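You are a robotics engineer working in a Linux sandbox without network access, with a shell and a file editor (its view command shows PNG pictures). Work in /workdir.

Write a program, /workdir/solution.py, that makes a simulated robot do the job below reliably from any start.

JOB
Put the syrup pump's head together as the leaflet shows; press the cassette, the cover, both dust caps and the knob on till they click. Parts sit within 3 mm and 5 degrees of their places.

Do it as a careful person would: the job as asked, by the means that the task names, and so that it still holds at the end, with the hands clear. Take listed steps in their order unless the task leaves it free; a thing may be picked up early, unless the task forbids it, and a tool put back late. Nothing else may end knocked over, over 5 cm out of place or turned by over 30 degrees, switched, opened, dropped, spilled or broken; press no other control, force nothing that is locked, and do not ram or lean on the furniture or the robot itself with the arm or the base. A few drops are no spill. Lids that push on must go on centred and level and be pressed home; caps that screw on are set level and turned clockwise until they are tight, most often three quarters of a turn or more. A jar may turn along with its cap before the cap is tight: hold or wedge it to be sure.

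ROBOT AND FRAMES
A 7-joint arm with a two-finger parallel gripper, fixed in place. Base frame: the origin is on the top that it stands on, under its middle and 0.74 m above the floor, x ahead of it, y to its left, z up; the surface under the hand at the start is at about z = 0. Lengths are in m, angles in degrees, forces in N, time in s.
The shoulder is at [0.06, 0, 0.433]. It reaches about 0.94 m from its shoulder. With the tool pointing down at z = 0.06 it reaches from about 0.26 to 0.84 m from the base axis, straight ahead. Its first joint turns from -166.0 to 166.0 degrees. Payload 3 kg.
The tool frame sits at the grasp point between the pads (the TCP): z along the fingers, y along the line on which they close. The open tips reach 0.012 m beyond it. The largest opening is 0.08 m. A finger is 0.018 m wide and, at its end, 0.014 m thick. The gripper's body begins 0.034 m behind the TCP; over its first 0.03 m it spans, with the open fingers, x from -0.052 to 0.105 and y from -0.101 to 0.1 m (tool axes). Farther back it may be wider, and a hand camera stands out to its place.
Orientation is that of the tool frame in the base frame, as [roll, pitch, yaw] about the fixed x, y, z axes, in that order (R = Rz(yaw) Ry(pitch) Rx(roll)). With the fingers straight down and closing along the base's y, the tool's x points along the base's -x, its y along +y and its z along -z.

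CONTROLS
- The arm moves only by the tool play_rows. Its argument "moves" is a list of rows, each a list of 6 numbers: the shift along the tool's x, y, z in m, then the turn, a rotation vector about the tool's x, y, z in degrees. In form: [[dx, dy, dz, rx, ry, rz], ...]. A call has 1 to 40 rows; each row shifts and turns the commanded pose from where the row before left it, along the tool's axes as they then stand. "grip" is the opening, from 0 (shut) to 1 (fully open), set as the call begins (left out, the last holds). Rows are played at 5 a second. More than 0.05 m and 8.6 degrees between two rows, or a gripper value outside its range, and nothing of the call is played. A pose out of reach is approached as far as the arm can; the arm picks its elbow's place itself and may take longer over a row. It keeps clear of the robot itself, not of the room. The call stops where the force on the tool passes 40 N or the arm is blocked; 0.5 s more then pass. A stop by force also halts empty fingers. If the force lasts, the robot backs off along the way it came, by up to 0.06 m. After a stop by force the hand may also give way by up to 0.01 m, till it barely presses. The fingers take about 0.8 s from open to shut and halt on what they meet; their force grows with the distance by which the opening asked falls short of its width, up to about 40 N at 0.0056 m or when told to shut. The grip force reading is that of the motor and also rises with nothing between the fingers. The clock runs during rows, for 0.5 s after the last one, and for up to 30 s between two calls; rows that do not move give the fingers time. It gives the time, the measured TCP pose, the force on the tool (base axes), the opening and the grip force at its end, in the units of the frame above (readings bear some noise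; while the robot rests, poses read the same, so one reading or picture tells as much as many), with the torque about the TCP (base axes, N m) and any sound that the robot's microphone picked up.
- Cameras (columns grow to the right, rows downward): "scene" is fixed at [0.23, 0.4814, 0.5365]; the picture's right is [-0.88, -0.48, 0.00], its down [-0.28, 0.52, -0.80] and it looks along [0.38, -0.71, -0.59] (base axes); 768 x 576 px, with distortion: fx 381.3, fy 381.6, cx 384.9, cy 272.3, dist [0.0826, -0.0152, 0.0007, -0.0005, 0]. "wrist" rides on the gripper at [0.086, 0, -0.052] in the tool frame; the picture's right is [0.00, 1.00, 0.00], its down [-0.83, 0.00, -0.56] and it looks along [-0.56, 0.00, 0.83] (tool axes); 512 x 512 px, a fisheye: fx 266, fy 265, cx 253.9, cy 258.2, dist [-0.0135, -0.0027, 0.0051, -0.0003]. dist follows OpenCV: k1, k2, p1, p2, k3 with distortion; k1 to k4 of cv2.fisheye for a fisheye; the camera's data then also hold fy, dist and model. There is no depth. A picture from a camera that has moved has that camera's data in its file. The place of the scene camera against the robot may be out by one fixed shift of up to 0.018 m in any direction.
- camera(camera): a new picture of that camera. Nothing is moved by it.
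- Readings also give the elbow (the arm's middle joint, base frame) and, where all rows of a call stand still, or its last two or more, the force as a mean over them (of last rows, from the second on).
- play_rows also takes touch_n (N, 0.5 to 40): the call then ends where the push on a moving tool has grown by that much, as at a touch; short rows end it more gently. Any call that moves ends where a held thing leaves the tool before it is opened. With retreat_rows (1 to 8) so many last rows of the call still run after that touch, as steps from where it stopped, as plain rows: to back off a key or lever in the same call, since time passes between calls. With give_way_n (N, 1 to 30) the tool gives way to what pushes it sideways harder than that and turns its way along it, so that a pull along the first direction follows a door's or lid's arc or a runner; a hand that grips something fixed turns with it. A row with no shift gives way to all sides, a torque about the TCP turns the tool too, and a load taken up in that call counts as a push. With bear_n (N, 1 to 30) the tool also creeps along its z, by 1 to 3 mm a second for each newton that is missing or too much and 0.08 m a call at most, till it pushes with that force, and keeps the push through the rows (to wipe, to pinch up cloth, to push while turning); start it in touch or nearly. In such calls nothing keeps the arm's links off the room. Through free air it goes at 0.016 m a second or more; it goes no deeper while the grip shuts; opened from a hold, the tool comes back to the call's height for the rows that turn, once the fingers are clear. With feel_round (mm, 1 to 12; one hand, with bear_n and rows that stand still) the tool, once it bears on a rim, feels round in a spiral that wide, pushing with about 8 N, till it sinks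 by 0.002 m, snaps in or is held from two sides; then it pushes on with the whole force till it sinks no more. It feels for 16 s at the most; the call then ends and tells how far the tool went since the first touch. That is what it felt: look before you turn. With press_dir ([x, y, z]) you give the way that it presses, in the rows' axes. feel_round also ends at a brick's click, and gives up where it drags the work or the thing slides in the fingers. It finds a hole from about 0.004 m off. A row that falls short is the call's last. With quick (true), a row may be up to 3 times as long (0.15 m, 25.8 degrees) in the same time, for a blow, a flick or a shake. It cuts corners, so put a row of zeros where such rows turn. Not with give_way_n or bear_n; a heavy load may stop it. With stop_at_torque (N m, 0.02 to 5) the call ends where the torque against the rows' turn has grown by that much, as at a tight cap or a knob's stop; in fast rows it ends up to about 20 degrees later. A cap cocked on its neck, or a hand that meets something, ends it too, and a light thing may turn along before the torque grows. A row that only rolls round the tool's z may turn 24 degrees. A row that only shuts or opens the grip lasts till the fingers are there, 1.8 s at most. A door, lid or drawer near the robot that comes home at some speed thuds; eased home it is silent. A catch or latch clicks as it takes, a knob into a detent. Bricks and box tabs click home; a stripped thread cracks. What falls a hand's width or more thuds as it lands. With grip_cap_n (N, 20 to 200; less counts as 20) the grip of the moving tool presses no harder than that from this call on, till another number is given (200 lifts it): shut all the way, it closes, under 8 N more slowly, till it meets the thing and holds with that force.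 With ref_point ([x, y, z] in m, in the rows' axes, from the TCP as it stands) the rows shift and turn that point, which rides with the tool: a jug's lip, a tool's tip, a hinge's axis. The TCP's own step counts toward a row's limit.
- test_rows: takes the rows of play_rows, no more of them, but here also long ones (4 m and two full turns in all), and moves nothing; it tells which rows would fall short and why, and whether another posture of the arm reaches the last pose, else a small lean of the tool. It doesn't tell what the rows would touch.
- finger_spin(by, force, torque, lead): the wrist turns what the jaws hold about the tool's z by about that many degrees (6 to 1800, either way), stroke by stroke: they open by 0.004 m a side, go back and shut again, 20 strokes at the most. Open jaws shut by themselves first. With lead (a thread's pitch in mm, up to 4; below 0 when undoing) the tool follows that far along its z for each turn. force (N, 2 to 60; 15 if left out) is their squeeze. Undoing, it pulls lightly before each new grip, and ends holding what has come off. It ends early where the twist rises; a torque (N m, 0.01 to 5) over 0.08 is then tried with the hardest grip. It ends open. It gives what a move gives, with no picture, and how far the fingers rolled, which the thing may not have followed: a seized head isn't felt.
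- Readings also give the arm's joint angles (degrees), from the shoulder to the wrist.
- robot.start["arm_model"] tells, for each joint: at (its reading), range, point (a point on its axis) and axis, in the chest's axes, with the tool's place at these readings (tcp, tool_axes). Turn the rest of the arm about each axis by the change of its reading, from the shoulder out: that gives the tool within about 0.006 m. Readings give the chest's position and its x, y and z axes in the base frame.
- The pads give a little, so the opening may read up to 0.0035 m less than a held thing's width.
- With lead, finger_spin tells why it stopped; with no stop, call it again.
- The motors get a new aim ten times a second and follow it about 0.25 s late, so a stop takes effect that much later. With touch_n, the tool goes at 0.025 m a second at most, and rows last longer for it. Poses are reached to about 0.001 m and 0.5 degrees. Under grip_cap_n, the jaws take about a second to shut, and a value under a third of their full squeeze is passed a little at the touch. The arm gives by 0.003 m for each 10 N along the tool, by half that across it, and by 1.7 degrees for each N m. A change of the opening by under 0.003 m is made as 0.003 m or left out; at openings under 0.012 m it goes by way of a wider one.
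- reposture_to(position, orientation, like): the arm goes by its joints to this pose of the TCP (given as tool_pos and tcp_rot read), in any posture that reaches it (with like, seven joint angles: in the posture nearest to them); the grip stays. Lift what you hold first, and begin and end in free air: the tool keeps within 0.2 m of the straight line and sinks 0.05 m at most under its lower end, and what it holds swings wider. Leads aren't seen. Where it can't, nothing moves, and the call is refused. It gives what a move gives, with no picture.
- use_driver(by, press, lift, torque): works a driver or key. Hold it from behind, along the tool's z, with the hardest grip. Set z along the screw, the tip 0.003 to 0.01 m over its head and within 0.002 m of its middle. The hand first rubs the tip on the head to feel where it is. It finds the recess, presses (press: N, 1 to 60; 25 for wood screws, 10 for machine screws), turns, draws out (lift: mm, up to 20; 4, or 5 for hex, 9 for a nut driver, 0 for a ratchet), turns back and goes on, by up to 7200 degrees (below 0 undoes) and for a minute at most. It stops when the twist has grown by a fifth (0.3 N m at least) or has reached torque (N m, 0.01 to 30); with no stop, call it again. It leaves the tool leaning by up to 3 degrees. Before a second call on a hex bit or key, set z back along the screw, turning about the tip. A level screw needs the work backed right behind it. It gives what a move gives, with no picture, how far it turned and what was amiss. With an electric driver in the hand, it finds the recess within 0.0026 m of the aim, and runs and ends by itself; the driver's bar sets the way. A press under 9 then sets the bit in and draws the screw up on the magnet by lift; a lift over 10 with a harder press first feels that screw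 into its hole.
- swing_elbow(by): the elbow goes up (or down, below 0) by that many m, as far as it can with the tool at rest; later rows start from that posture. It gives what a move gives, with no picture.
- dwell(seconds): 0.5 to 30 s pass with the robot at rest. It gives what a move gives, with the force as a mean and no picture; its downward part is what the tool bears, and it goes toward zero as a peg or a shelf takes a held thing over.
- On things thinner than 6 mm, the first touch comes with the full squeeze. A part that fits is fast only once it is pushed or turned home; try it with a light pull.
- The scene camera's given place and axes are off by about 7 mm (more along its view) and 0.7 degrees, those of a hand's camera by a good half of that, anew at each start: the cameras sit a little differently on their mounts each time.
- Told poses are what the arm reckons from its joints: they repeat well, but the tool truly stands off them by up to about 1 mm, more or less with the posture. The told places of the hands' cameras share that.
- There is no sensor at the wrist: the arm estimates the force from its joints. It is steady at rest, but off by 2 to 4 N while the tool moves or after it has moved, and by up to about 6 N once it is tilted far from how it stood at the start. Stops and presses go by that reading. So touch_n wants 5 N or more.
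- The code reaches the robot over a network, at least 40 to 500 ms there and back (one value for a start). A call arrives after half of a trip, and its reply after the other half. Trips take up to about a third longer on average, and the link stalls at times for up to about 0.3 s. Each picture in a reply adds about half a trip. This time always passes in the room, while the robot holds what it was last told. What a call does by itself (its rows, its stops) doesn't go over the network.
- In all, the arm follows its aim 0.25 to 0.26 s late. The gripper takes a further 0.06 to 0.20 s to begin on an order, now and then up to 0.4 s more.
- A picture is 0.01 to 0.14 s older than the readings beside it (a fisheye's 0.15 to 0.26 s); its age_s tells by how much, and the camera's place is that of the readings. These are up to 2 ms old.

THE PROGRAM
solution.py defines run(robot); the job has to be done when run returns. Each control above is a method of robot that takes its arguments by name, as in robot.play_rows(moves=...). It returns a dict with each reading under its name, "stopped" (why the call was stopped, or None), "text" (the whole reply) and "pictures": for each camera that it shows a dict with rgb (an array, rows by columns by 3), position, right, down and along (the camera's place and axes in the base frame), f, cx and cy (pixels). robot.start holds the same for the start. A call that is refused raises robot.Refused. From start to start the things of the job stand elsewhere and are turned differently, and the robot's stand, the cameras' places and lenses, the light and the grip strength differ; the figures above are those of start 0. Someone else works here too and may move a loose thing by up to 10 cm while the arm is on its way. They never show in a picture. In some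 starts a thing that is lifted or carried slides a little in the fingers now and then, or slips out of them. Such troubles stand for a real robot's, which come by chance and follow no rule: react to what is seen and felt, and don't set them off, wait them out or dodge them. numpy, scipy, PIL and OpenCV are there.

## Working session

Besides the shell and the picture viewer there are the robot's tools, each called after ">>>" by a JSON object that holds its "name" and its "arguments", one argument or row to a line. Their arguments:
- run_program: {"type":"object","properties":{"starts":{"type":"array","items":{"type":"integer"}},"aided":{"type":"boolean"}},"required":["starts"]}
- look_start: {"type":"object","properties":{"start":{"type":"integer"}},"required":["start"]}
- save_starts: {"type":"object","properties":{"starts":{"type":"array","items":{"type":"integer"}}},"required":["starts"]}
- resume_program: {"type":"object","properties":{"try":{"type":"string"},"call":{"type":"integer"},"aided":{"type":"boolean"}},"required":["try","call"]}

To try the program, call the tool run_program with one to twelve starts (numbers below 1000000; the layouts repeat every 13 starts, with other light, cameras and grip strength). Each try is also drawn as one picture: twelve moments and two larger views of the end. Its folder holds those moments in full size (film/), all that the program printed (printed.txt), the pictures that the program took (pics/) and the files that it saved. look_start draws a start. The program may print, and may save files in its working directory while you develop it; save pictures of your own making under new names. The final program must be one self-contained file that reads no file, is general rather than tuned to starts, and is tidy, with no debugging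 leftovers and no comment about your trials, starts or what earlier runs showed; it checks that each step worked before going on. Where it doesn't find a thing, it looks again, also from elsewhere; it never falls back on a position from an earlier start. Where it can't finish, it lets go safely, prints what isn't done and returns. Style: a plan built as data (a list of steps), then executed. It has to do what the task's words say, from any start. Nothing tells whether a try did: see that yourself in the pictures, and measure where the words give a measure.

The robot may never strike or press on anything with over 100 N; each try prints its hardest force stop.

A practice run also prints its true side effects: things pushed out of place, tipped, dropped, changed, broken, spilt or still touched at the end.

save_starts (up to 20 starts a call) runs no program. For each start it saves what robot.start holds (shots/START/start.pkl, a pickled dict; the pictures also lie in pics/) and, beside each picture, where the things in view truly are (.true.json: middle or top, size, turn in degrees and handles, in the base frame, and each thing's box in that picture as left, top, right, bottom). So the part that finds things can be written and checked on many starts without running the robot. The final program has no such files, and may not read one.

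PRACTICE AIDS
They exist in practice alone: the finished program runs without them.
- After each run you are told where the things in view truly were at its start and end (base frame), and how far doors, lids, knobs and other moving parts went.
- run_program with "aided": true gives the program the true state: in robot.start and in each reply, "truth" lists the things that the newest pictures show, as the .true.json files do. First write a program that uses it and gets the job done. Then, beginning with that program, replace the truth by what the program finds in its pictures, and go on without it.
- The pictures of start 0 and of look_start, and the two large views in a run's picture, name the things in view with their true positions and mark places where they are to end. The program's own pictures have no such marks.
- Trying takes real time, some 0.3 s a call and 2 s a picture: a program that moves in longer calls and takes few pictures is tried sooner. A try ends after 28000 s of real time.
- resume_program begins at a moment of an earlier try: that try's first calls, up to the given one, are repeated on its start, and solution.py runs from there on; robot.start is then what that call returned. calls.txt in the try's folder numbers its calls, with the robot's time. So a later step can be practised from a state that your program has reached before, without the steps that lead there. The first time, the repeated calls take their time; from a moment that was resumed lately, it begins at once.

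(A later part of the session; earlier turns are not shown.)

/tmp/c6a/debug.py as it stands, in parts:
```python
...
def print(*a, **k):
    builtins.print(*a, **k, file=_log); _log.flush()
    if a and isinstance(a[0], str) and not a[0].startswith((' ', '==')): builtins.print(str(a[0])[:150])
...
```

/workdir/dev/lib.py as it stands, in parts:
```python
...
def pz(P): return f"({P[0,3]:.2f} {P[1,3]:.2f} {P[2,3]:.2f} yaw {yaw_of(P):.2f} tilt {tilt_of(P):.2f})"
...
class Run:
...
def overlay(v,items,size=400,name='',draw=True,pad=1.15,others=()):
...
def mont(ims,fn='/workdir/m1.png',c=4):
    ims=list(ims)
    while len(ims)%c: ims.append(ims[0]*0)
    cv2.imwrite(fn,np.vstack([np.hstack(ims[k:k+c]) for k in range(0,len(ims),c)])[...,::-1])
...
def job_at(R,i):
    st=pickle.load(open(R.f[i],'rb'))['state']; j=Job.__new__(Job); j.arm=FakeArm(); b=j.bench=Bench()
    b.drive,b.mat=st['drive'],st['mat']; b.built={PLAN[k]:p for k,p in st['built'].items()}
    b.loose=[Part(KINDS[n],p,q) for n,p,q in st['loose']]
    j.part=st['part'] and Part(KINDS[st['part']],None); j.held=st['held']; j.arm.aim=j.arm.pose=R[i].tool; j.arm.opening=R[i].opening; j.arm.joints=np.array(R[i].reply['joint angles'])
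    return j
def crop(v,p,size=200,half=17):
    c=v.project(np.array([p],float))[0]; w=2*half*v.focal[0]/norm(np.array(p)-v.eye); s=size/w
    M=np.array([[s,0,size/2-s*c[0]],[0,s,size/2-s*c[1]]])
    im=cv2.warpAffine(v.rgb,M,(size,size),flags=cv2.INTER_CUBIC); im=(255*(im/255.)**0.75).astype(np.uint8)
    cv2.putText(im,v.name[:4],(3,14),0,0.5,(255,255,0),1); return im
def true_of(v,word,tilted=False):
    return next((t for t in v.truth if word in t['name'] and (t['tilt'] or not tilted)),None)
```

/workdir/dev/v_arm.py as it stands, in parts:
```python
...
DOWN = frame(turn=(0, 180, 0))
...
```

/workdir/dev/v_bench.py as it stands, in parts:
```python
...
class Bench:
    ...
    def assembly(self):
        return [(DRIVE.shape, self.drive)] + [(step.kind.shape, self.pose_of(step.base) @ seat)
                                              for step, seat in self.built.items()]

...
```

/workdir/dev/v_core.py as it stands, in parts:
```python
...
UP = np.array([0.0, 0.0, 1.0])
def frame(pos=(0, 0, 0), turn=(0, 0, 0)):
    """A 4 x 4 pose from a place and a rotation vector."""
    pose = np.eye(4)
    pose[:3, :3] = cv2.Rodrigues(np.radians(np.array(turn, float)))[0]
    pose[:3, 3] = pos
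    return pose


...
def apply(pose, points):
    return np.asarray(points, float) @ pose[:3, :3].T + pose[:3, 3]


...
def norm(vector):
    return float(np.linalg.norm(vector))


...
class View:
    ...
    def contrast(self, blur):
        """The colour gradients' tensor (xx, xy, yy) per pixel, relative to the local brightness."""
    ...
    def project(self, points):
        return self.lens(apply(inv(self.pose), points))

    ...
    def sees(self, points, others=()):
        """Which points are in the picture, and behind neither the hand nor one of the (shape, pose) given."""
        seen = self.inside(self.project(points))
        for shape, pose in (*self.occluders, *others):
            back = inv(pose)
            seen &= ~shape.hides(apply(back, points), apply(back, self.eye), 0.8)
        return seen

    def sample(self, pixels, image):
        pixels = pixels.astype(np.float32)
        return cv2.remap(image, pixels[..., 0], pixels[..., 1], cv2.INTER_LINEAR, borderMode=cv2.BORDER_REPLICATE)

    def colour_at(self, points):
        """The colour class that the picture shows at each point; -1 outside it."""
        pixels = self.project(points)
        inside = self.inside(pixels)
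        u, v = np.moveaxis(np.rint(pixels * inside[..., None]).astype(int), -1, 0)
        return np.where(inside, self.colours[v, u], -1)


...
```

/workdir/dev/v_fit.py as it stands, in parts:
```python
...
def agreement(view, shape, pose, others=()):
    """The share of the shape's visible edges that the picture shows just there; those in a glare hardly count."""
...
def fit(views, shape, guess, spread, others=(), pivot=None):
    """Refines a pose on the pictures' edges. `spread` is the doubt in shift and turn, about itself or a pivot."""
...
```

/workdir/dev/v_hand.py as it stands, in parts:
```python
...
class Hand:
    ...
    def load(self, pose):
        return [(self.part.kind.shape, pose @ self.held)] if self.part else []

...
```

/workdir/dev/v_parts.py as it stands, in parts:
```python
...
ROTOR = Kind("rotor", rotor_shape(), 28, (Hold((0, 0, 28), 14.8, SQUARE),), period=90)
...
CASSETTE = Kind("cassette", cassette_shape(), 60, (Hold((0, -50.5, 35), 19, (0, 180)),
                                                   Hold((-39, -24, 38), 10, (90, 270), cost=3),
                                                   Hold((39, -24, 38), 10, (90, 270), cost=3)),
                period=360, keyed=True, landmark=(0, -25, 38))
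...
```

View /workdir/m1.png

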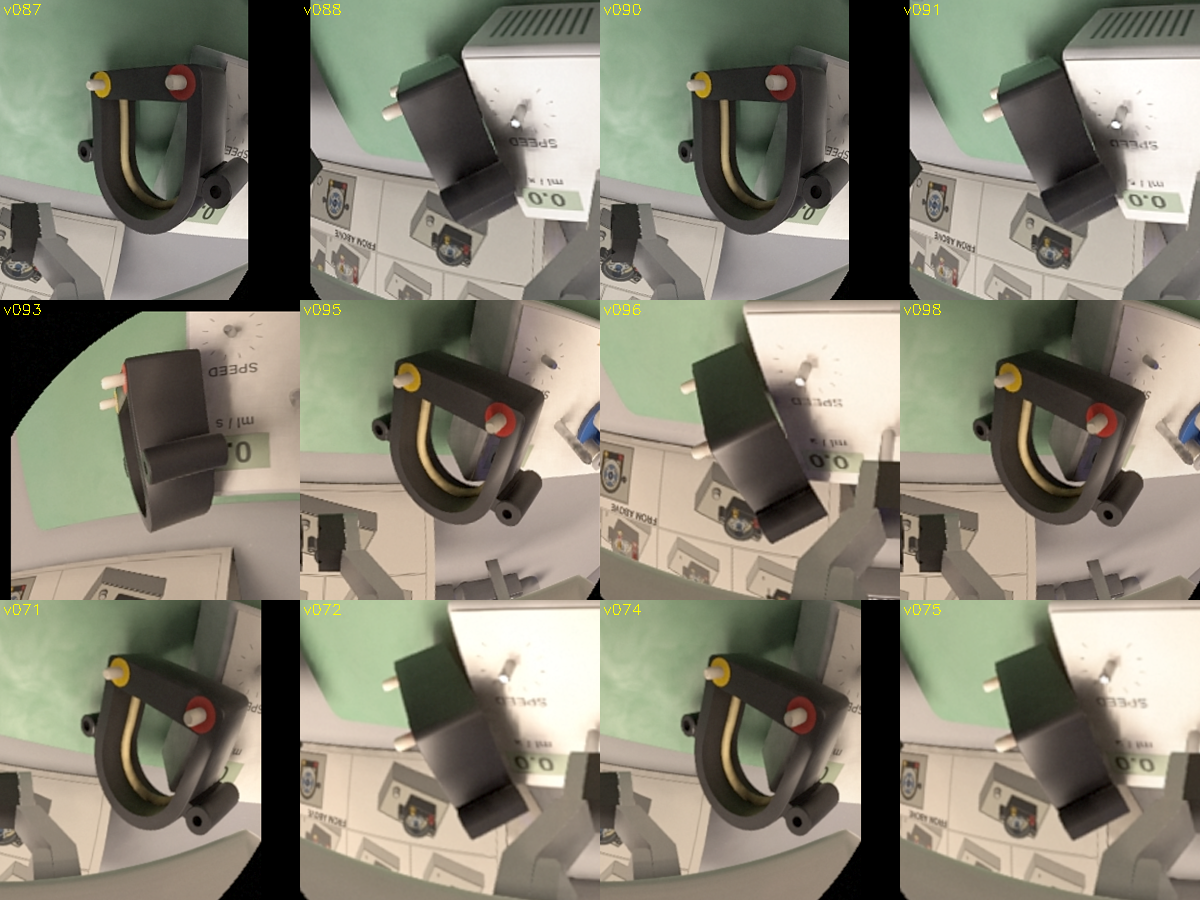

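```bash
cd /workdir/dev; sed -n '/DROP star/,/== cassette/p' ../runs/031_start123/log.txt | grep -v 'way\|swung\|loose' | cut -c1-150 | grep -v '^   \. .*e\[0. 0. 0.\]' | tail -62 | cut -c1-140; cat > t.py <<'E'
from lib import *
ims=[]
for run in ('119','120','121','122','123','124'):
    R=Run('/workdir/runs/031_start'+run); prev=None; n=0
    for i in range(len(R)):
        v=R[i]; t=true_of(v,'star')
        if t and 'starplate' in v.name:
            key=(tuple(t['centre']),t['yaw'],t['tilt'])
            if key!=prev and t['centre'][2]<0.03: print(run,i,key)
            prev=key
E
python3 t.py
```

```text
   view 74
   . t619.2 p[ 344.7 -467.3  142.5] e[ 0.1  0.  -0.1] r[ 0. -0.  0.] F[-0.3  0.5  0.9] o45.6 J[-62, 30, 3, 126, -3, 24, -192]
  grasp (-0.00 0.00 11.50 yaw -0.00 tilt 15.00)
   view 75
  part (394.73 -516.44 10.06 yaw 135.23 tilt 0.00) -> (394.53 -516.64 9.92 yaw 135.34 tilt 0.00) [-0.37 -0.45] [0.97, 0.75, 0.95]
   . t624.7 p[ 394.2 -516.5   25.1] e[-0.3  0.1  0.2] r[ 0.1 -0.3  0.3] F[-0.3  0.2  0.1] o45.6 J[-56, 58, 0, 91, -4, 46, -189]
   . t626.7 p[ 394.3 -516.6   25.2] e[-0.2  0.   0.3] r[ 0.1 -0.3  0.3] F[-0.6 -0.1  0.7] o27.6 J[-56, 58, 0, 91, -4, 46, -189]
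star plate over the pins: the fingers missed the star plate
== star plate over the pins
   . t628.6 p[ 394.3 -516.6   25.2] e[-0.2  0.   0.3] r[ 0.1 -0.3  0.3] F[-0.5  0.2  0.4] o34.6 J[-56, 58, 0, 91, -4, 46, -189]
   . t630.4 p[ 393.3 -516.6   55.3] e[-1.   0.   0.1] r[ 0.  0. -0.] F[-1.8  0.   0.6] o34.6 J[-57, 54, 0, 93, -4, 48, -189]
   view 76
   view 77
   . t653.2 p[ 345.4 -466.   142.2] e[ 0.   0.1 -0.1] r[-0.  0.  0.] F[-0.6  0.2  0.6] o45.6 J[-60, 30, 1, 127, -1, 24, -192]
  grasp (0.00 0.00 11.50 yaw 0.00 tilt 15.00)
   view 78
  part (394.71 -516.31 9.97 yaw 133.94 tilt 0.00) -> (394.54 -516.52 10.20 yaw 134.01 tilt 0.00) [-0.23 -0.29] [0.97, 0.89, 0.94]
   . t658.7 p[ 394.9 -516.5   24.3] e[ 0.4  0.  -0.6] r[-0.1 -0.1  0.1] F[ 0.2 -0.4  2.3] o45.6 J[-55, 58, -1, 91, -2, 46, -189]
   . t660.8 p[ 394.6 -516.7   25.1] e[ 0.1 -0.2  0.2] r[0.1 0.  0.1] F[ 0.9 -1.9  3.1] o27.6 J[-55, 58, -1, 90, -2, 47, -189]
star plate over the pins: the fingers missed the star plate
== star plate over the pins
   . t662.4 p[ 394.7 -516.8   24.4] e[ 0.2 -0.3 -0.5] r[0.1 0.  0.1] F[0.8 0.  2.3] o34.6 J[-55, 58, -1, 90, -2, 47, -189]
   . t664.3 p[ 394.8 -516.3   53.4] e[ 0.1  0.5 -1. ] r[-0. -0.  0.] F[-0.3 -0.1  0.2] o34.6 J[-54, 54, -2, 93, -1, 48, -189]
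   view 79
   view 80
   . t687.0 p[ 345.8 -465.4  141.9] e[ 0.1 -0.1 -0.1] r[ 0.1 -0.1 -0.1] F[ 0.  -0.4  1.6] o45.6 J[-60, 30, 1, 127, -1, 24, -192]
  grasp (0.00 -0.00 11.50 yaw -0.00 tilt 15.00)
   view 81
  part (394.86 -516.05 9.89 yaw 134.06 tilt 0.00) -> (394.87 -516.06 9.97 yaw 134.11 tilt 0.00) [0.39 0.48] [0.97, 0.21, 0.25]
star plate over the pins: the star plate is not where it was
== star plate over the pins
   . t691.4 p[ 399.3 -520.5   44.7] e[-0.1  0.   0.2] r[-0.1 -0.1  0. ] F[-0.9  2.1  2.1] o52.6 J[-56, 56, 0, 91, -4, 48, -187]
   . t693.2 p[ 398.8 -520.3   74.8] e[-0.5  0.2  0.1] r[-0. -0. -0.] F[-0.9 -0.8  0.2] o52.6 J[-56, 52, 0, 93, -4, 50, -187]
   view 82
   . t708.1 p[ 343.6 -630.1   82.6] e[0.1 0.1 0.6] r[ 0.1  0.1 -0.2] F[-1.1  0.9  3.4] o52.6 J[-64, 55, -2, 88, 3, 37, 65]
   view 83
  grasp (0.00 0.00 11.50 yaw -0.00 tilt 0.00)
   view 84
  part (390.53 -578.53 10.01 yaw 137.63 tilt 0.00) -> (390.39 -578.61 10.09 yaw 137.55 tilt 0.00) [-0.34 -0.23] [0.95, 0.84, 0.96]
   . t721.8 p[ 390.  -578.8   22.7] e[-0.4 -0.2 -0.2] r[-0.1 -0.   0.1] F[0.3 0.7 2. ] o45.6 J[-62, 60, 2, 90, -3, 30, -196]
   . t728.2 p[ 390.1 -579.1   22.9] e[-0.3 -0.5  0. ] r[0.4 0.1 0.1] F[0.  0.2 1.4] o33.4 J[-62, 60, 2, 90, -3, 31, -196]
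   . t729.9 p[ 390.  -578.8   32.5] e[-0.4 -0.2 -0.4] r[0.4 0.1 0.1] F[-0.6  1.1 -0.3] o33.4 J[-62, 58, 2, 91, -3, 31, -196]
   . t731.2 p[ 390.  -578.8   32.5] e[-0.4 -0.2 -0.4] r[0.4 0.1 0.1] F[-0.7  1.1 -0.3] o33.4 J[-62, 58, 2, 91, -3, 31, -196]
   view 85 [star plate in tool [ 0.7  0.1 10.8] tilt 180]
  base (307.65 -437.91 73.59 yaw 136.34 tilt 0.00) -> (307.92 -438.15 73.04 yaw 136.05 tilt 0.00) 0.71
   view 86 [star plate in tool [-0.2  0.3 10.2] tilt 180]
  base (307.91 -438.21 74.10 yaw 135.95 tilt 0.00) [0.68, 0.59]
  held [ 0.04  0.08 -0.43] [0.21 0.3  0.01] 0.82 0.82 kept
   . t738.6 p[ 307.2 -438.1  123.1] e[-0.7 -0.1  0.3] r[-0.1 -0.2 -0. ] F[-0.4 -0.1  1.1] o33.2 J[-64, 28, 3, 134, -5, 17, -193]
   . t740.3 p[ 307.7 -438.1  123. ] e[-0.6 -0.2  0.5] r[-0.1 -0.4 -0. ] F[-1.2  0.7  1.1] o33.2 J[-64, 28, 3, 134, -5, 17, -193]
   view 87 [star plate in tool [ 0.1 -0.3 11. ] tilt 180]
   . t743.4 p[ 307.9 -438.4  109.8] e[-0.4 -0.5  3.3] r[-0.1 -0.4 -0. ] F[-0.7  0.9  1.3] o33.2 J[-64, 30, 2, 134, -5, 16, -192] stopped in 
  gap 0.52
  gap 0.52
  gap 0.52
  gap 0.52
   view 88 [star plate in tool [ 0.5  0.3 10.8] tilt 180]
   . t748.8 p[ 307.3 -438.3  144.3] e[-0.6  0.1 -0.5] r[-0.  0. -0.] F[-0.9  1.3 -0.6] o39.2 J[-65, 25, 4, 135, -5, 20, -193]
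   view 89
   view 90
  seated (-0.40 -0.06 -0.07 yaw 0.22 tilt 0.00) [0.81, 0.82]
== cassette onto the posts
119 62 ((0.746, -0.111, 0.021), -179.0, 0)
119 64 ((0.609, -0.119, 0.012), 180.0, 0)
119 67 ((0.609, -0.119, 0.012), -178.0, 0)
119 70 ((0.609, -0.119, 0.012), -177.0, 0)
119 79 ((0.609, -0.118, 0.012), -176.0, 0)
120 53 ((0.731, -0.077, 0.021), 180.0, 0)
120 55 ((0.606, -0.081, 0.012), 180.0, 0)
120 58 ((0.606, -0.082, 0.012), 179.0, 0)
120 61 ((0.606, -0.081, 0.012), 179.0, 0)
120 67 ((0.606, -0.082, 0.012), 179.0, 0)
120 73 ((0.606, -0.083, 0.012), 179.0, 0)
121 67 ((0.731, -0.108, 0.021), -174.0, 0)
121 69 ((0.638, -0.116, 0.012), -175.0, 0)
121 72 ((0.638, -0.115, 0.012), -175.0, 0)
121 75 ((0.638, -0.116, 0.012), -175.0, 0)
121 78 ((0.639, -0.116, 0.012), -175.0, 0)
121 81 ((0.639, -0.117, 0.012), -175.0, 0)
121 84 ((0.639, -0.116, 0.012), -175.0, 0)
121 87 ((0.638, -0.116, 0.012), -172.0, 0)
122 65 ((0.769, -0.117, 0.021), 179.0, 0)
122 68 ((0.651, -0.121, 0.012), -1.0, 180)
122 71 ((0.651, -0.121, 0.012), 0.0, 180)
122 74 ((0.651, -0.121, 0.012), -2.0, 180)
122 77 ((0.651, -0.12, 0.012), -2.0, 180)
122 80 ((0.651, -0.121, 0.012), -2.0, 180)
122 86 ((0.65, -0.121, 0.012), -2.0, 180)
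123 68 ((0.491, -0.605, 0.021), 135.0, 0)
123 70 ((0.394, -0.518, 0.012), -45.0, 180)
123 73 ((0.394, -0.517, 0.012), -45.0, 180)
123 76 ((0.394, -0.517, 0.012), -46.0, 180)
123 81 ((0.39, -0.579, 0.012), -42.0, 180)
124 56 ((0.767, -0.116, 0.021), 179.0, 0)
124 58 ((0.649, -0.12, 0.012), 179.0, 0)
124 64 ((0.654, -0.118, 0.012), 160.0, 0)
124 76 ((0.654, -0.117, 0.012), 160.0, 0)
```

```bash
cd /workdir/dev; cat > t.py <<'E'
from lib import *
ims=[]
R=Run('/workdir/runs/031_start122')
for i in (68,69,70,71): 
    v=R[i]; ims.append(crop(v,(720,-115,10),400,110))
R=Run('/workdir/runs/031_start118')
for i in (87,88,89,90): 
    v=R[i]; ims.append(cv2.resize(v.rgb,(400,400)))
mont(ims,c=4)
E
python3 t.py
```

```text
(no output)
```

View /workdir/m1.png

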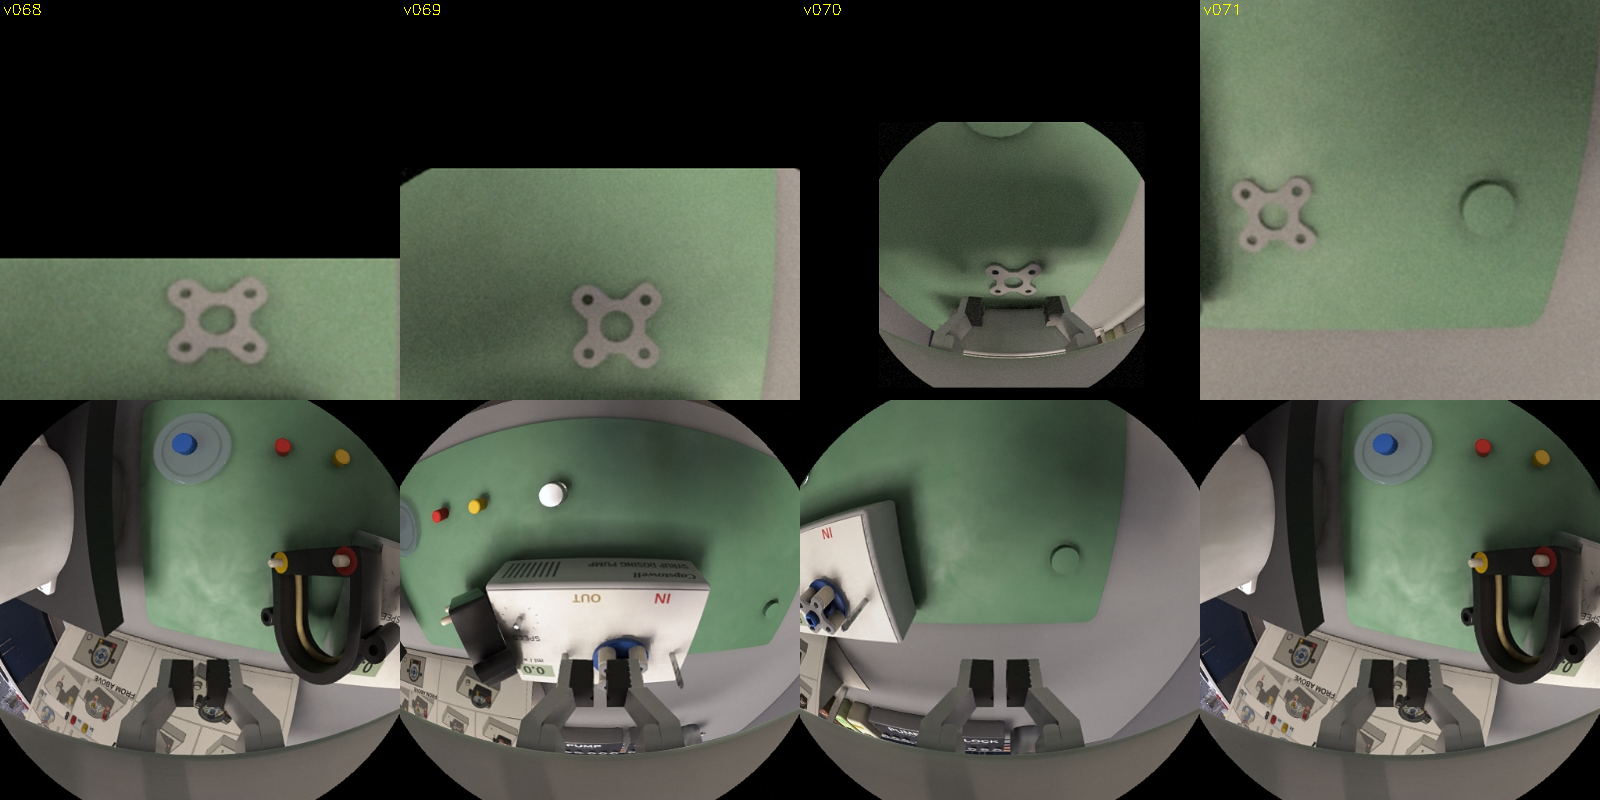

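```bash
cd /workdir/dev; cat > askew.py <<'E'
def edge_merit(view, pixels, normals, grain, distance):
    nx, ny = np.moveaxis(normals, -1, 0)
    xx, xy, yy = np.moveaxis(view.sample(pixels, view.contrast(0.6 * grain * view.focal[0] / distance)), 2, 0)
    across = np.sqrt(np.maximum(xx * nx * nx + 2 * xy * nx * ny + yy * ny * ny, 0))
    along = np.sqrt(np.maximum(xx * ny * ny - 2 * xy * nx * ny + yy * nx * nx, 0))
    return (np.maximum(across - along, 0) / (across + 0.025)).mean(1)

def breed(views, kind, patch, seed=0):
    shape, dice = kind.shape, np.random.default_rng(seed)
    anchor, pick = shape.spots[shape.tints == shape.tints[0]].mean(0), np.linspace(0, len(shape.points) - 1, 70).astype(int)
    turns = Rotation.random(40000, dice)
    turns = turns[turns.apply(UP)[:, 2] > 0.35]
    places = dice.choice(patch, len(turns))
    for grain in (4, 4, 3, 3, 2, 2, 1.5, 1.5, 1):
        def placed(points):
            return np.swapaxes(turns.as_matrix() @ (points - anchor).T, 1, 2) + places[:, None]
        merit = 0
        for view in views:
            pixels = view.project(placed(shape.points[pick]))
            along = view.project(placed((shape.points + 0.2 * shape.tangents)[pick])) - pixels
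            normals = along[..., ::-1] * (1, -1) / np.linalg.norm(along, axis=2, keepdims=True)
            merit += edge_merit(view, pixels, normals, grain, norm(patch[0] - view.eye))
            merit += 0.5 * (view.colour_at(placed(shape.spots)) == shape.tints).mean(1)
        best = np.argsort(-merit)[:200]
        top = [frame(places[k], turns[k].as_rotvec(degrees=True)) @ frame(-anchor) for k in best[:5]]
        best = best.repeat(15)
        turns = Rotation.from_rotvec(dice.normal(0, grain / max(25, kind.radius), (len(best), 3))) * turns[best]
        places = places[best] + dice.normal(0, grain / 2, (len(best), 3))
    return top, merit.max() / len(views)

def find_askew(bench, kind, views, seed=0):
    colour, others = kind.shape.tints[0], bench.assembly() + [(p.kind.shape, p.pose) for p in bench.loose]
    points = apply(bench.mat, np.mgrid[-380:380:3, -200:200:3, 0:140:3].reshape(3, -1).T)
    points = points[sum(view.colour_at(points) == colour for view in views) > 1]
    shown = np.array([(view.colour_at(points) == colour) & view.sees(points, others) for view in views])
    votes = shown.sum(0); out = []
    for _ in range(5):
        if votes.max(initial=0) < 2: break
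        k = votes.argmax(); near = np.linalg.norm(points - points[k], axis=1) < kind.radius + 15
        best = sorted((v for v, s in zip(views, shown[:, k]) if s), key=lambda v: norm(v.eye - points[k]))[:3]
        patch = points[near & (votes >= 0.7 * votes[k])]
        top, merit = breed(best, kind, patch, seed)
        poses = [fit(best, kind.shape, p, (3, 3, 3, 5, 5, 5), others) for p in top]
        q = [np.mean([agreement(v, kind.shape, p, others) for v in best]) for p in poses]
        pose = poses[int(np.argmax(q))]
        print('  cluster', points[k].round(), votes[k], len(patch), [v.name[:4] for v in best], round(merit, 2), np.round(q, 2), pz(pose), apply(pose, (0, 0, kind.height / 2)).round())
        out.append((max(q), pose, best))
        votes[near] = 0
    return out
E
cat > t.py <<'E'
from lib import *
import time
exec(open('askew.py').read())
ims=[]
for run,kind,word in (('031_start118',CASSETTE,'cassette'),('031_start123',CASSETTE,'cassette'),('031_start125',CASSETTE,'cassette'),('029_start116',ROTOR,'rotor')):
    R=Run('/workdir/runs/'+run)
    idx=[i for i in range(len(R)) if R[i].fisheye and true_of(R[i],word,True) and not pickle.load(open(R.f[i],'rb'))['state']['part']]
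    i0=idx[0]; views=[R[i] for i in range(i0,i0+12)]
    j=job_at(R,i0+11); print(run,i0,true_of(R[i0],word,True)); t=time.time()
    out=find_askew(j.bench,kind,views); print(time.time()-t)
    q,pose,best=max(out,key=lambda h:h[0])
    ims+=[overlay(v,[(kind.shape,pose)],300) for v in best]
    while len(ims)%3: ims.append(ims[0]*0)
mont(ims,c=6)
E
python3 t.py
```

```text
031_start118 85 {'name': 'tube cassette', 'centre': [0.335, -0.079, 0.07], 'size': [0.128, 0.104, 0.05], 'yaw': -153.0, 'tilt': 49, 'foot_top_z': [-0.004, 0.145]}
  cluster [521. -22.  73.] 5 2 ['v092', 'v091', 'v096'] 0.65 [0.55 0.38 0.51 0.62 0.44] (496.96 -10.33 -0.30 yaw -169.69 tilt 59.16) [497. -32.  13.]
  cluster [335. -35.  88.] 5 22 ['v093', 'v087', 'v090'] 1.03 [0.84 0.85 0.85 0.84 0.84] (355.51 -86.60 56.05 yaw -161.41 tilt 48.97) [337. -87.  72.]
  cluster [299.  54.  25.] 5 34 ['v095', 'v087', 'v090'] 0.58 [0.07 0.07 0.07 0.08 0.07] (307.60 93.58 -42.88 yaw 5.72 tilt 23.72) [312. 103. -20.]
  cluster [  94. -199.   43.] 3 3 ['v087', 'v090', 'v095'] 0.8 [0.85 0.84 0.88 0.85 0.88] (146.80 -178.33 -21.47 yaw -87.25 tilt 47.49) [ 147. -197.   -5.]
  cluster [599.  -6. 148.] 2 3 ['v089', 'v086'] 0.87 [0.32 0.38 0.45 0.31 0.35] (539.95 54.35 153.09 yaw 65.85 tilt 68.48) [534.  32. 162.]
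11.697850227355957
031_start123 93 {'name': 'tube cassette', 'centre': [0.19, -0.348, 0.076], 'size': [0.128, 0.104, 0.05], 'yaw': 139.0, 'tilt': 53, 'foot_top_z': [0.01, 0.143]}
  cluster [ -66. -254.   34.] 7 16 ['v101', 'v095', 'v098'] 0.68 [0.83 0.83 0.79 0.81 0.82] (-78.67 -234.69 -54.25 yaw 143.96 tilt 57.30) [ -93. -250.  -41.]
  cluster [ 377. -413.   73.] 6 2 ['v100', 'v096', 'v099'] 0.74 [0.   0.79 0.   0.   0.  ] (386.30 -407.13 -3.48 yaw 174.73 tilt 58.88) [ 371. -422.    9.]
  cluster [ 228. -317.  106.] 5 24 ['v101', 'v095', 'v098'] 1.11 [0.83 0.84 0.84 0.84 0.84] (200.52 -366.91 60.73 yaw 139.11 tilt 53.05) [ 185. -354.   76.]
  cluster [ 277. -198.   28.] 5 28 ['v103', 'v095', 'v098'] 0.57 [0.09 0.09 0.08 0.08 0.09] (334.66 -165.53 1.26 yaw -45.53 tilt 31.18) [ 331. -178.   23.]
  cluster [ 306. -456.  148.] 2 13 ['v094', 'v097'] 0.9 [0.5 0.  0.5 0.  1. ] (259.69 -375.01 151.47 yaw 46.32 tilt 43.22) [ 252. -390.  170.]
11.081861734390259
031_start125 69 {'name': 'tube cassette', 'centre': [0.34, -0.097, 0.075], 'size': [0.128, 0.104, 0.05], 'yaw': -177.0, 'tilt': 50, 'foot_top_z': [0.008, 0.142]}
  cluster [520. -10.  73.] 5 2 ['v075', 'v072', 'v070'] 0.71 [0.74 0.68 0.71 0.77 0.7 ] (467.88 22.18 38.97 yaw 141.34 tilt 60.99) [467.   0.  51.]
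  cluster [352. -47. 106.] 5 44 ['v077', 'v074', 'v071'] 1.08 [0.83 0.83 0.82 0.83 0.83] (360.21 -105.29 59.38 yaw -178.46 tilt 50.30) [ 341. -105.   75.]
  cluster [305.  73.  22.] 5 43 ['v079', 'v074', 'v071'] 0.59 [0.08 0.09 0.09 0.09 0.09] (312.59 105.43 -40.03 yaw 4.49 tilt 26.26) [318. 115. -18.]
  cluster [583.  -4. 133.] 2 2 ['v070', 'v073'] 0.82 [0.41 0.32 0.42 0.17 0.28] (541.14 57.44 158.72 yaw 73.03 tilt 72.08) [535.  34. 166.]
  cluster [413.  75. 148.] 2 160 ['v072', 'v075'] 0.7 [0.22 0.08 0.02 0.24 0.09] (387.82 137.28 171.86 yaw 40.74 tilt 70.91) [379. 115. 180.]
11.344372749328613
029_start116 15 {'name': 'pump rotor', 'centre': [0.709, -0.158, 0.036], 'size': [0.056, 0.056, 0.034], 'yaw': 121.0, 'tilt': 22, 'foot_top_z': [0.006, 0.066]}
  cluster [ 728. -174.   10.] 8 929 ['v019', 'v016', 'v022'] 0.95 [0.87 0.86 0.87 0.87 0.86] (707.63 -150.31 21.12 yaw 118.47 tilt 22.75) [ 708. -157.   37.]
  cluster [ 695. -144.   16.] 8 960 ['v019', 'v016', 'v022'] 0.97 [0.87 0.87 0.87 0.86 0.86] (707.64 -150.31 21.12 yaw 118.46 tilt 22.76) [ 708. -157.   37.]
  cluster [ 713. -162.   52.] 6 51 ['v019', 'v016', 'v022'] 0.72 [0.37 0.34 0.34 0.31 0.34] (697.63 -143.29 48.55 yaw 71.42 tilt 64.97) [ 711. -136.   56.]
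  cluster [ 695. -120.   52.] 6 51 ['v019', 'v016', 'v024'] 0.7 [0.36 0.38 0.39 0.36 0.34] (699.28 -130.89 43.81 yaw 62.55 tilt 53.44) [ 702. -144.   54.]
  cluster [206.   9.  55.] 4 261 ['v020', 'v017', 'v025'] 0.51 [0.28 0.29 0.32 0.3  0.32] (192.02 -3.02 31.90 yaw -52.74 tilt 51.18) [179.   1.  42.]
12.892272472381592
```

View /workdir/m1.png

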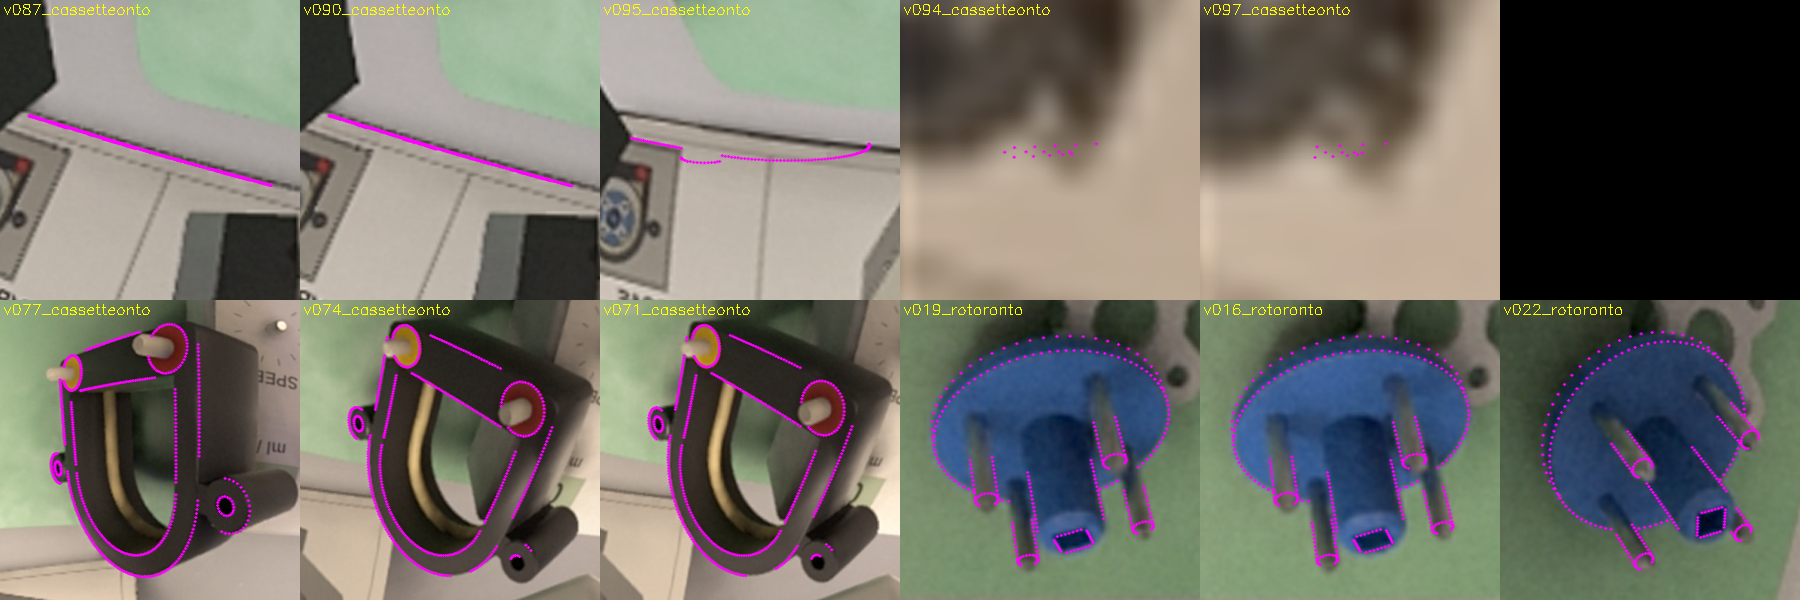

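```bash
cd /workdir/dev; sed -n '/DROP roller/,/== star/p' ../runs/031_start118/log.txt | grep -v 'way\|swung\|^   \. \|gap' | cut -c1-330 | sed "s/('\(knob\|cover\|cassette\|red cap\|yellow cap\|star plate\)'[^)]*), *//g" | head -70
```

```text
DROP roller f 0.27 at [554.   4. 101.]
third roller onto its pin: the roller slipped out of the fingers
== third roller onto its pin
   view 42
  loose [('roller', 682, 34, 10, 1.49), ('roller', 408, -116, 80, 1.25)]
   view 43
  grasp (0.00 0.00 16.00 yaw 15.00 tilt 0.00)
   view 44
  part (681.74 33.68 9.84 yaw -179.82 tilt 0.00) -> (681.75 33.58 9.93 yaw -179.82 tilt 0.00) [ 0.05 -0.15] [0.91, 0.73, 0.72]
   view 45 [pump roller in tool [-0.5  0.2  6.6] tilt 0]
  base (489.25 -89.23 74.17 yaw 179.08 tilt 0.00) -> (489.56 -89.31 74.23 yaw -179.87 tilt 0.00) 0.8
   view 46 [pump roller in tool [37.9  9.8 45.3] tilt 0]
  base (489.60 -89.35 74.08 yaw -179.87 tilt 0.00) [0.79, 0.71]
  held [-0.    0.37 -0.7 ] [ 0. -0. -0.] 0.96 0.96 kept
   view 47 [pump roller in tool [37.9 10.9 33.6] tilt 0]
   view 48 [pump roller in tool [37.2 11.9  7.6] tilt 0]
   view 49
   view 50
  seated (0.53 -0.60 -0.15 yaw 0.00 tilt 0.00) [0.91, 0.98]
== fourth roller onto its pin
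   view 51
fourth roller onto its pin: the roller is not where it was
== fourth roller onto its pin
   view 52
  loose [('roller', 557, 14, 18, 1.63), ('yellow cap', 347, 57, 10, 1.62)]
   view 53
fourth roller onto its pin: the roller is not where it was
== fourth roller onto its pin
   view 54
  loose [('roller', 557, 14, 18, 1.32)]
   view 55
fourth roller onto its pin: the roller is not where it was
== fourth roller onto its pin
   view 56
  loose [('roller', 557, 14, 18, 1.21)]
   view 57
fourth roller onto its pin: the roller is not where it was
== fourth roller onto its pin
   view 58
  loose [('roller', 560, -23, 18, 1.13)]
   view 59
fourth roller onto its pin: the roller is not where it was
== fourth roller onto its pin
   view 60
  grasp (7.72 0.00 4.18 yaw 0.00 tilt 122.00)
   view 61
  part (556.32 12.80 18.10 yaw 90.93 tilt 90.00) -> (556.01 13.65 17.91 yaw 91.81 tilt 90.00) [-0.2   1.19] [0.77, 0.52, 0.89]
   view 62
  grasp (8.25 0.00 12.85 yaw 0.00 tilt 65.00)
   view 63
  part (627.31 91.33 17.89 yaw 134.70 tilt 90.00) -> (626.24 92.39 17.36 yaw 134.95 tilt 90.00) [-0.08  0.14] [0.86, 0.72, 0.74]
   view 64
  grasp (0.00 0.00 16.00 yaw 135.00 tilt 0.00)
   view 65
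  part (627.56 92.08 9.77 yaw -179.86 tilt 0.00) -> (627.57 92.06 9.70 yaw -179.86 tilt 0.00) [ 0.01 -0.03] [0.91, 0.81, 0.82]
   view 66 [pump roller in tool [0.2 1.  5.8] tilt 180]
  base (489.60 -89.35 74.08 yaw -179.87 tilt 0.00) -> (490.28 -88.96 74.08 yaw 177.89 tilt 0.00) 0.78
   view 67 [pump roller in tool [-19.9 -19.4  45. ] tilt 0]
  base (490.29 -88.96 74.16 yaw 177.95 tilt 0.00) [0.78, 0.78]
  held [-0.    0.22 -0.78] [0. 0. 0.] 0.98 0.98 kept
   view 68 [pump roller in tool [-19.7 -19.4  33. ] tilt 0]
   view 69 [pump roller in tool [-19.  -21.1   6.7] tilt 0]
   view 70
   view 71
  seated (-0.64 -0.52 -0.15 yaw -0.00 tilt 0.00) [0.8, 1.0]
== star plate over the pins
```

```bash
cd /workdir/dev; cat > t.py <<'E'
from lib import *
R=Run('/workdir/runs/031_start118')
ims=[]
for i in (42,52,53,54,55,57,59,60):
    v=R[i]; t=[t for t in v.truth if 'roller' in t['name'] and t['tilt']>20 and t['centre'][2]<0.03]
    print(i,t, pz(v.tool@DOWN), v.eye)
    ims.append(crop(v,(556,4,18),300,40))
mont(ims,c=4)
E
python3 t.py
```

```text
42 [{'name': 'pump roller', 'centre': [0.557, 0.005, 0.018], 'size': [0.016, 0.015, 0.018], 'yaw': 180.0, 'tilt': 90, 'foot_top_z': [0.007, 0.028]}] (509.60 -106.10 202.60 yaw -105.00 tilt 0.22) [530.53 -28.66 252.29]
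52 [{'name': 'pump roller', 'centre': [0.557, 0.005, 0.018], 'size': [0.016, 0.015, 0.018], 'yaw': 180.0, 'tilt': 90, 'foot_top_z': [0.007, 0.028]}] (668.40 -76.70 159.60 yaw -89.50 tilt 0.30) [667.58   3.31 209.68]
53 [{'name': 'pump roller', 'centre': [0.557, 0.005, 0.018], 'size': [0.016, 0.015, 0.018], 'yaw': 180.0, 'tilt': 90, 'foot_top_z': [0.007, 0.028]}] (556.90 4.70 92.70 yaw 88.80 tilt 0.32) [554.82 -74.99 143.26]
54 [{'name': 'pump roller', 'centre': [0.557, 0.005, 0.018], 'size': [0.016, 0.015, 0.018], 'yaw': 180.0, 'tilt': 90, 'foot_top_z': [0.007, 0.028]}] (668.50 -78.00 160.20 yaw -89.60 tilt 0.22) [668.46   2.11 210.08]
55 [{'name': 'pump roller', 'centre': [0.557, 0.005, 0.018], 'size': [0.016, 0.015, 0.018], 'yaw': 180.0, 'tilt': 90, 'foot_top_z': [0.007, 0.028]}] (556.70 5.10 92.40 yaw 88.70 tilt 0.10) [554.93 -74.68 142.78]
57 [{'name': 'pump roller', 'centre': [0.557, 0.005, 0.018], 'size': [0.016, 0.015, 0.018], 'yaw': 180.0, 'tilt': 90, 'foot_top_z': [0.007, 0.028]}] (556.80 5.40 92.80 yaw 89.90 tilt 0.30) [556.09 -74.19 143.36]
59 [{'name': 'pump roller', 'centre': [0.557, 0.005, 0.018], 'size': [0.016, 0.015, 0.018], 'yaw': 180.0, 'tilt': 90, 'foot_top_z': [0.007, 0.028]}] (559.40 -14.60 125.40 yaw -87.80 tilt 0.14) [556.47  65.32 175.57]
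60 [{'name': 'pump roller', 'centre': [0.557, 0.005, 0.018], 'size': [0.016, 0.015, 0.018], 'yaw': 180.0, 'tilt': 90, 'foot_top_z': [0.007, 0.028]}] (539.30 1.10 94.20 yaw -179.90 tilt 0.40) [619.15   1.43 144.38]
```

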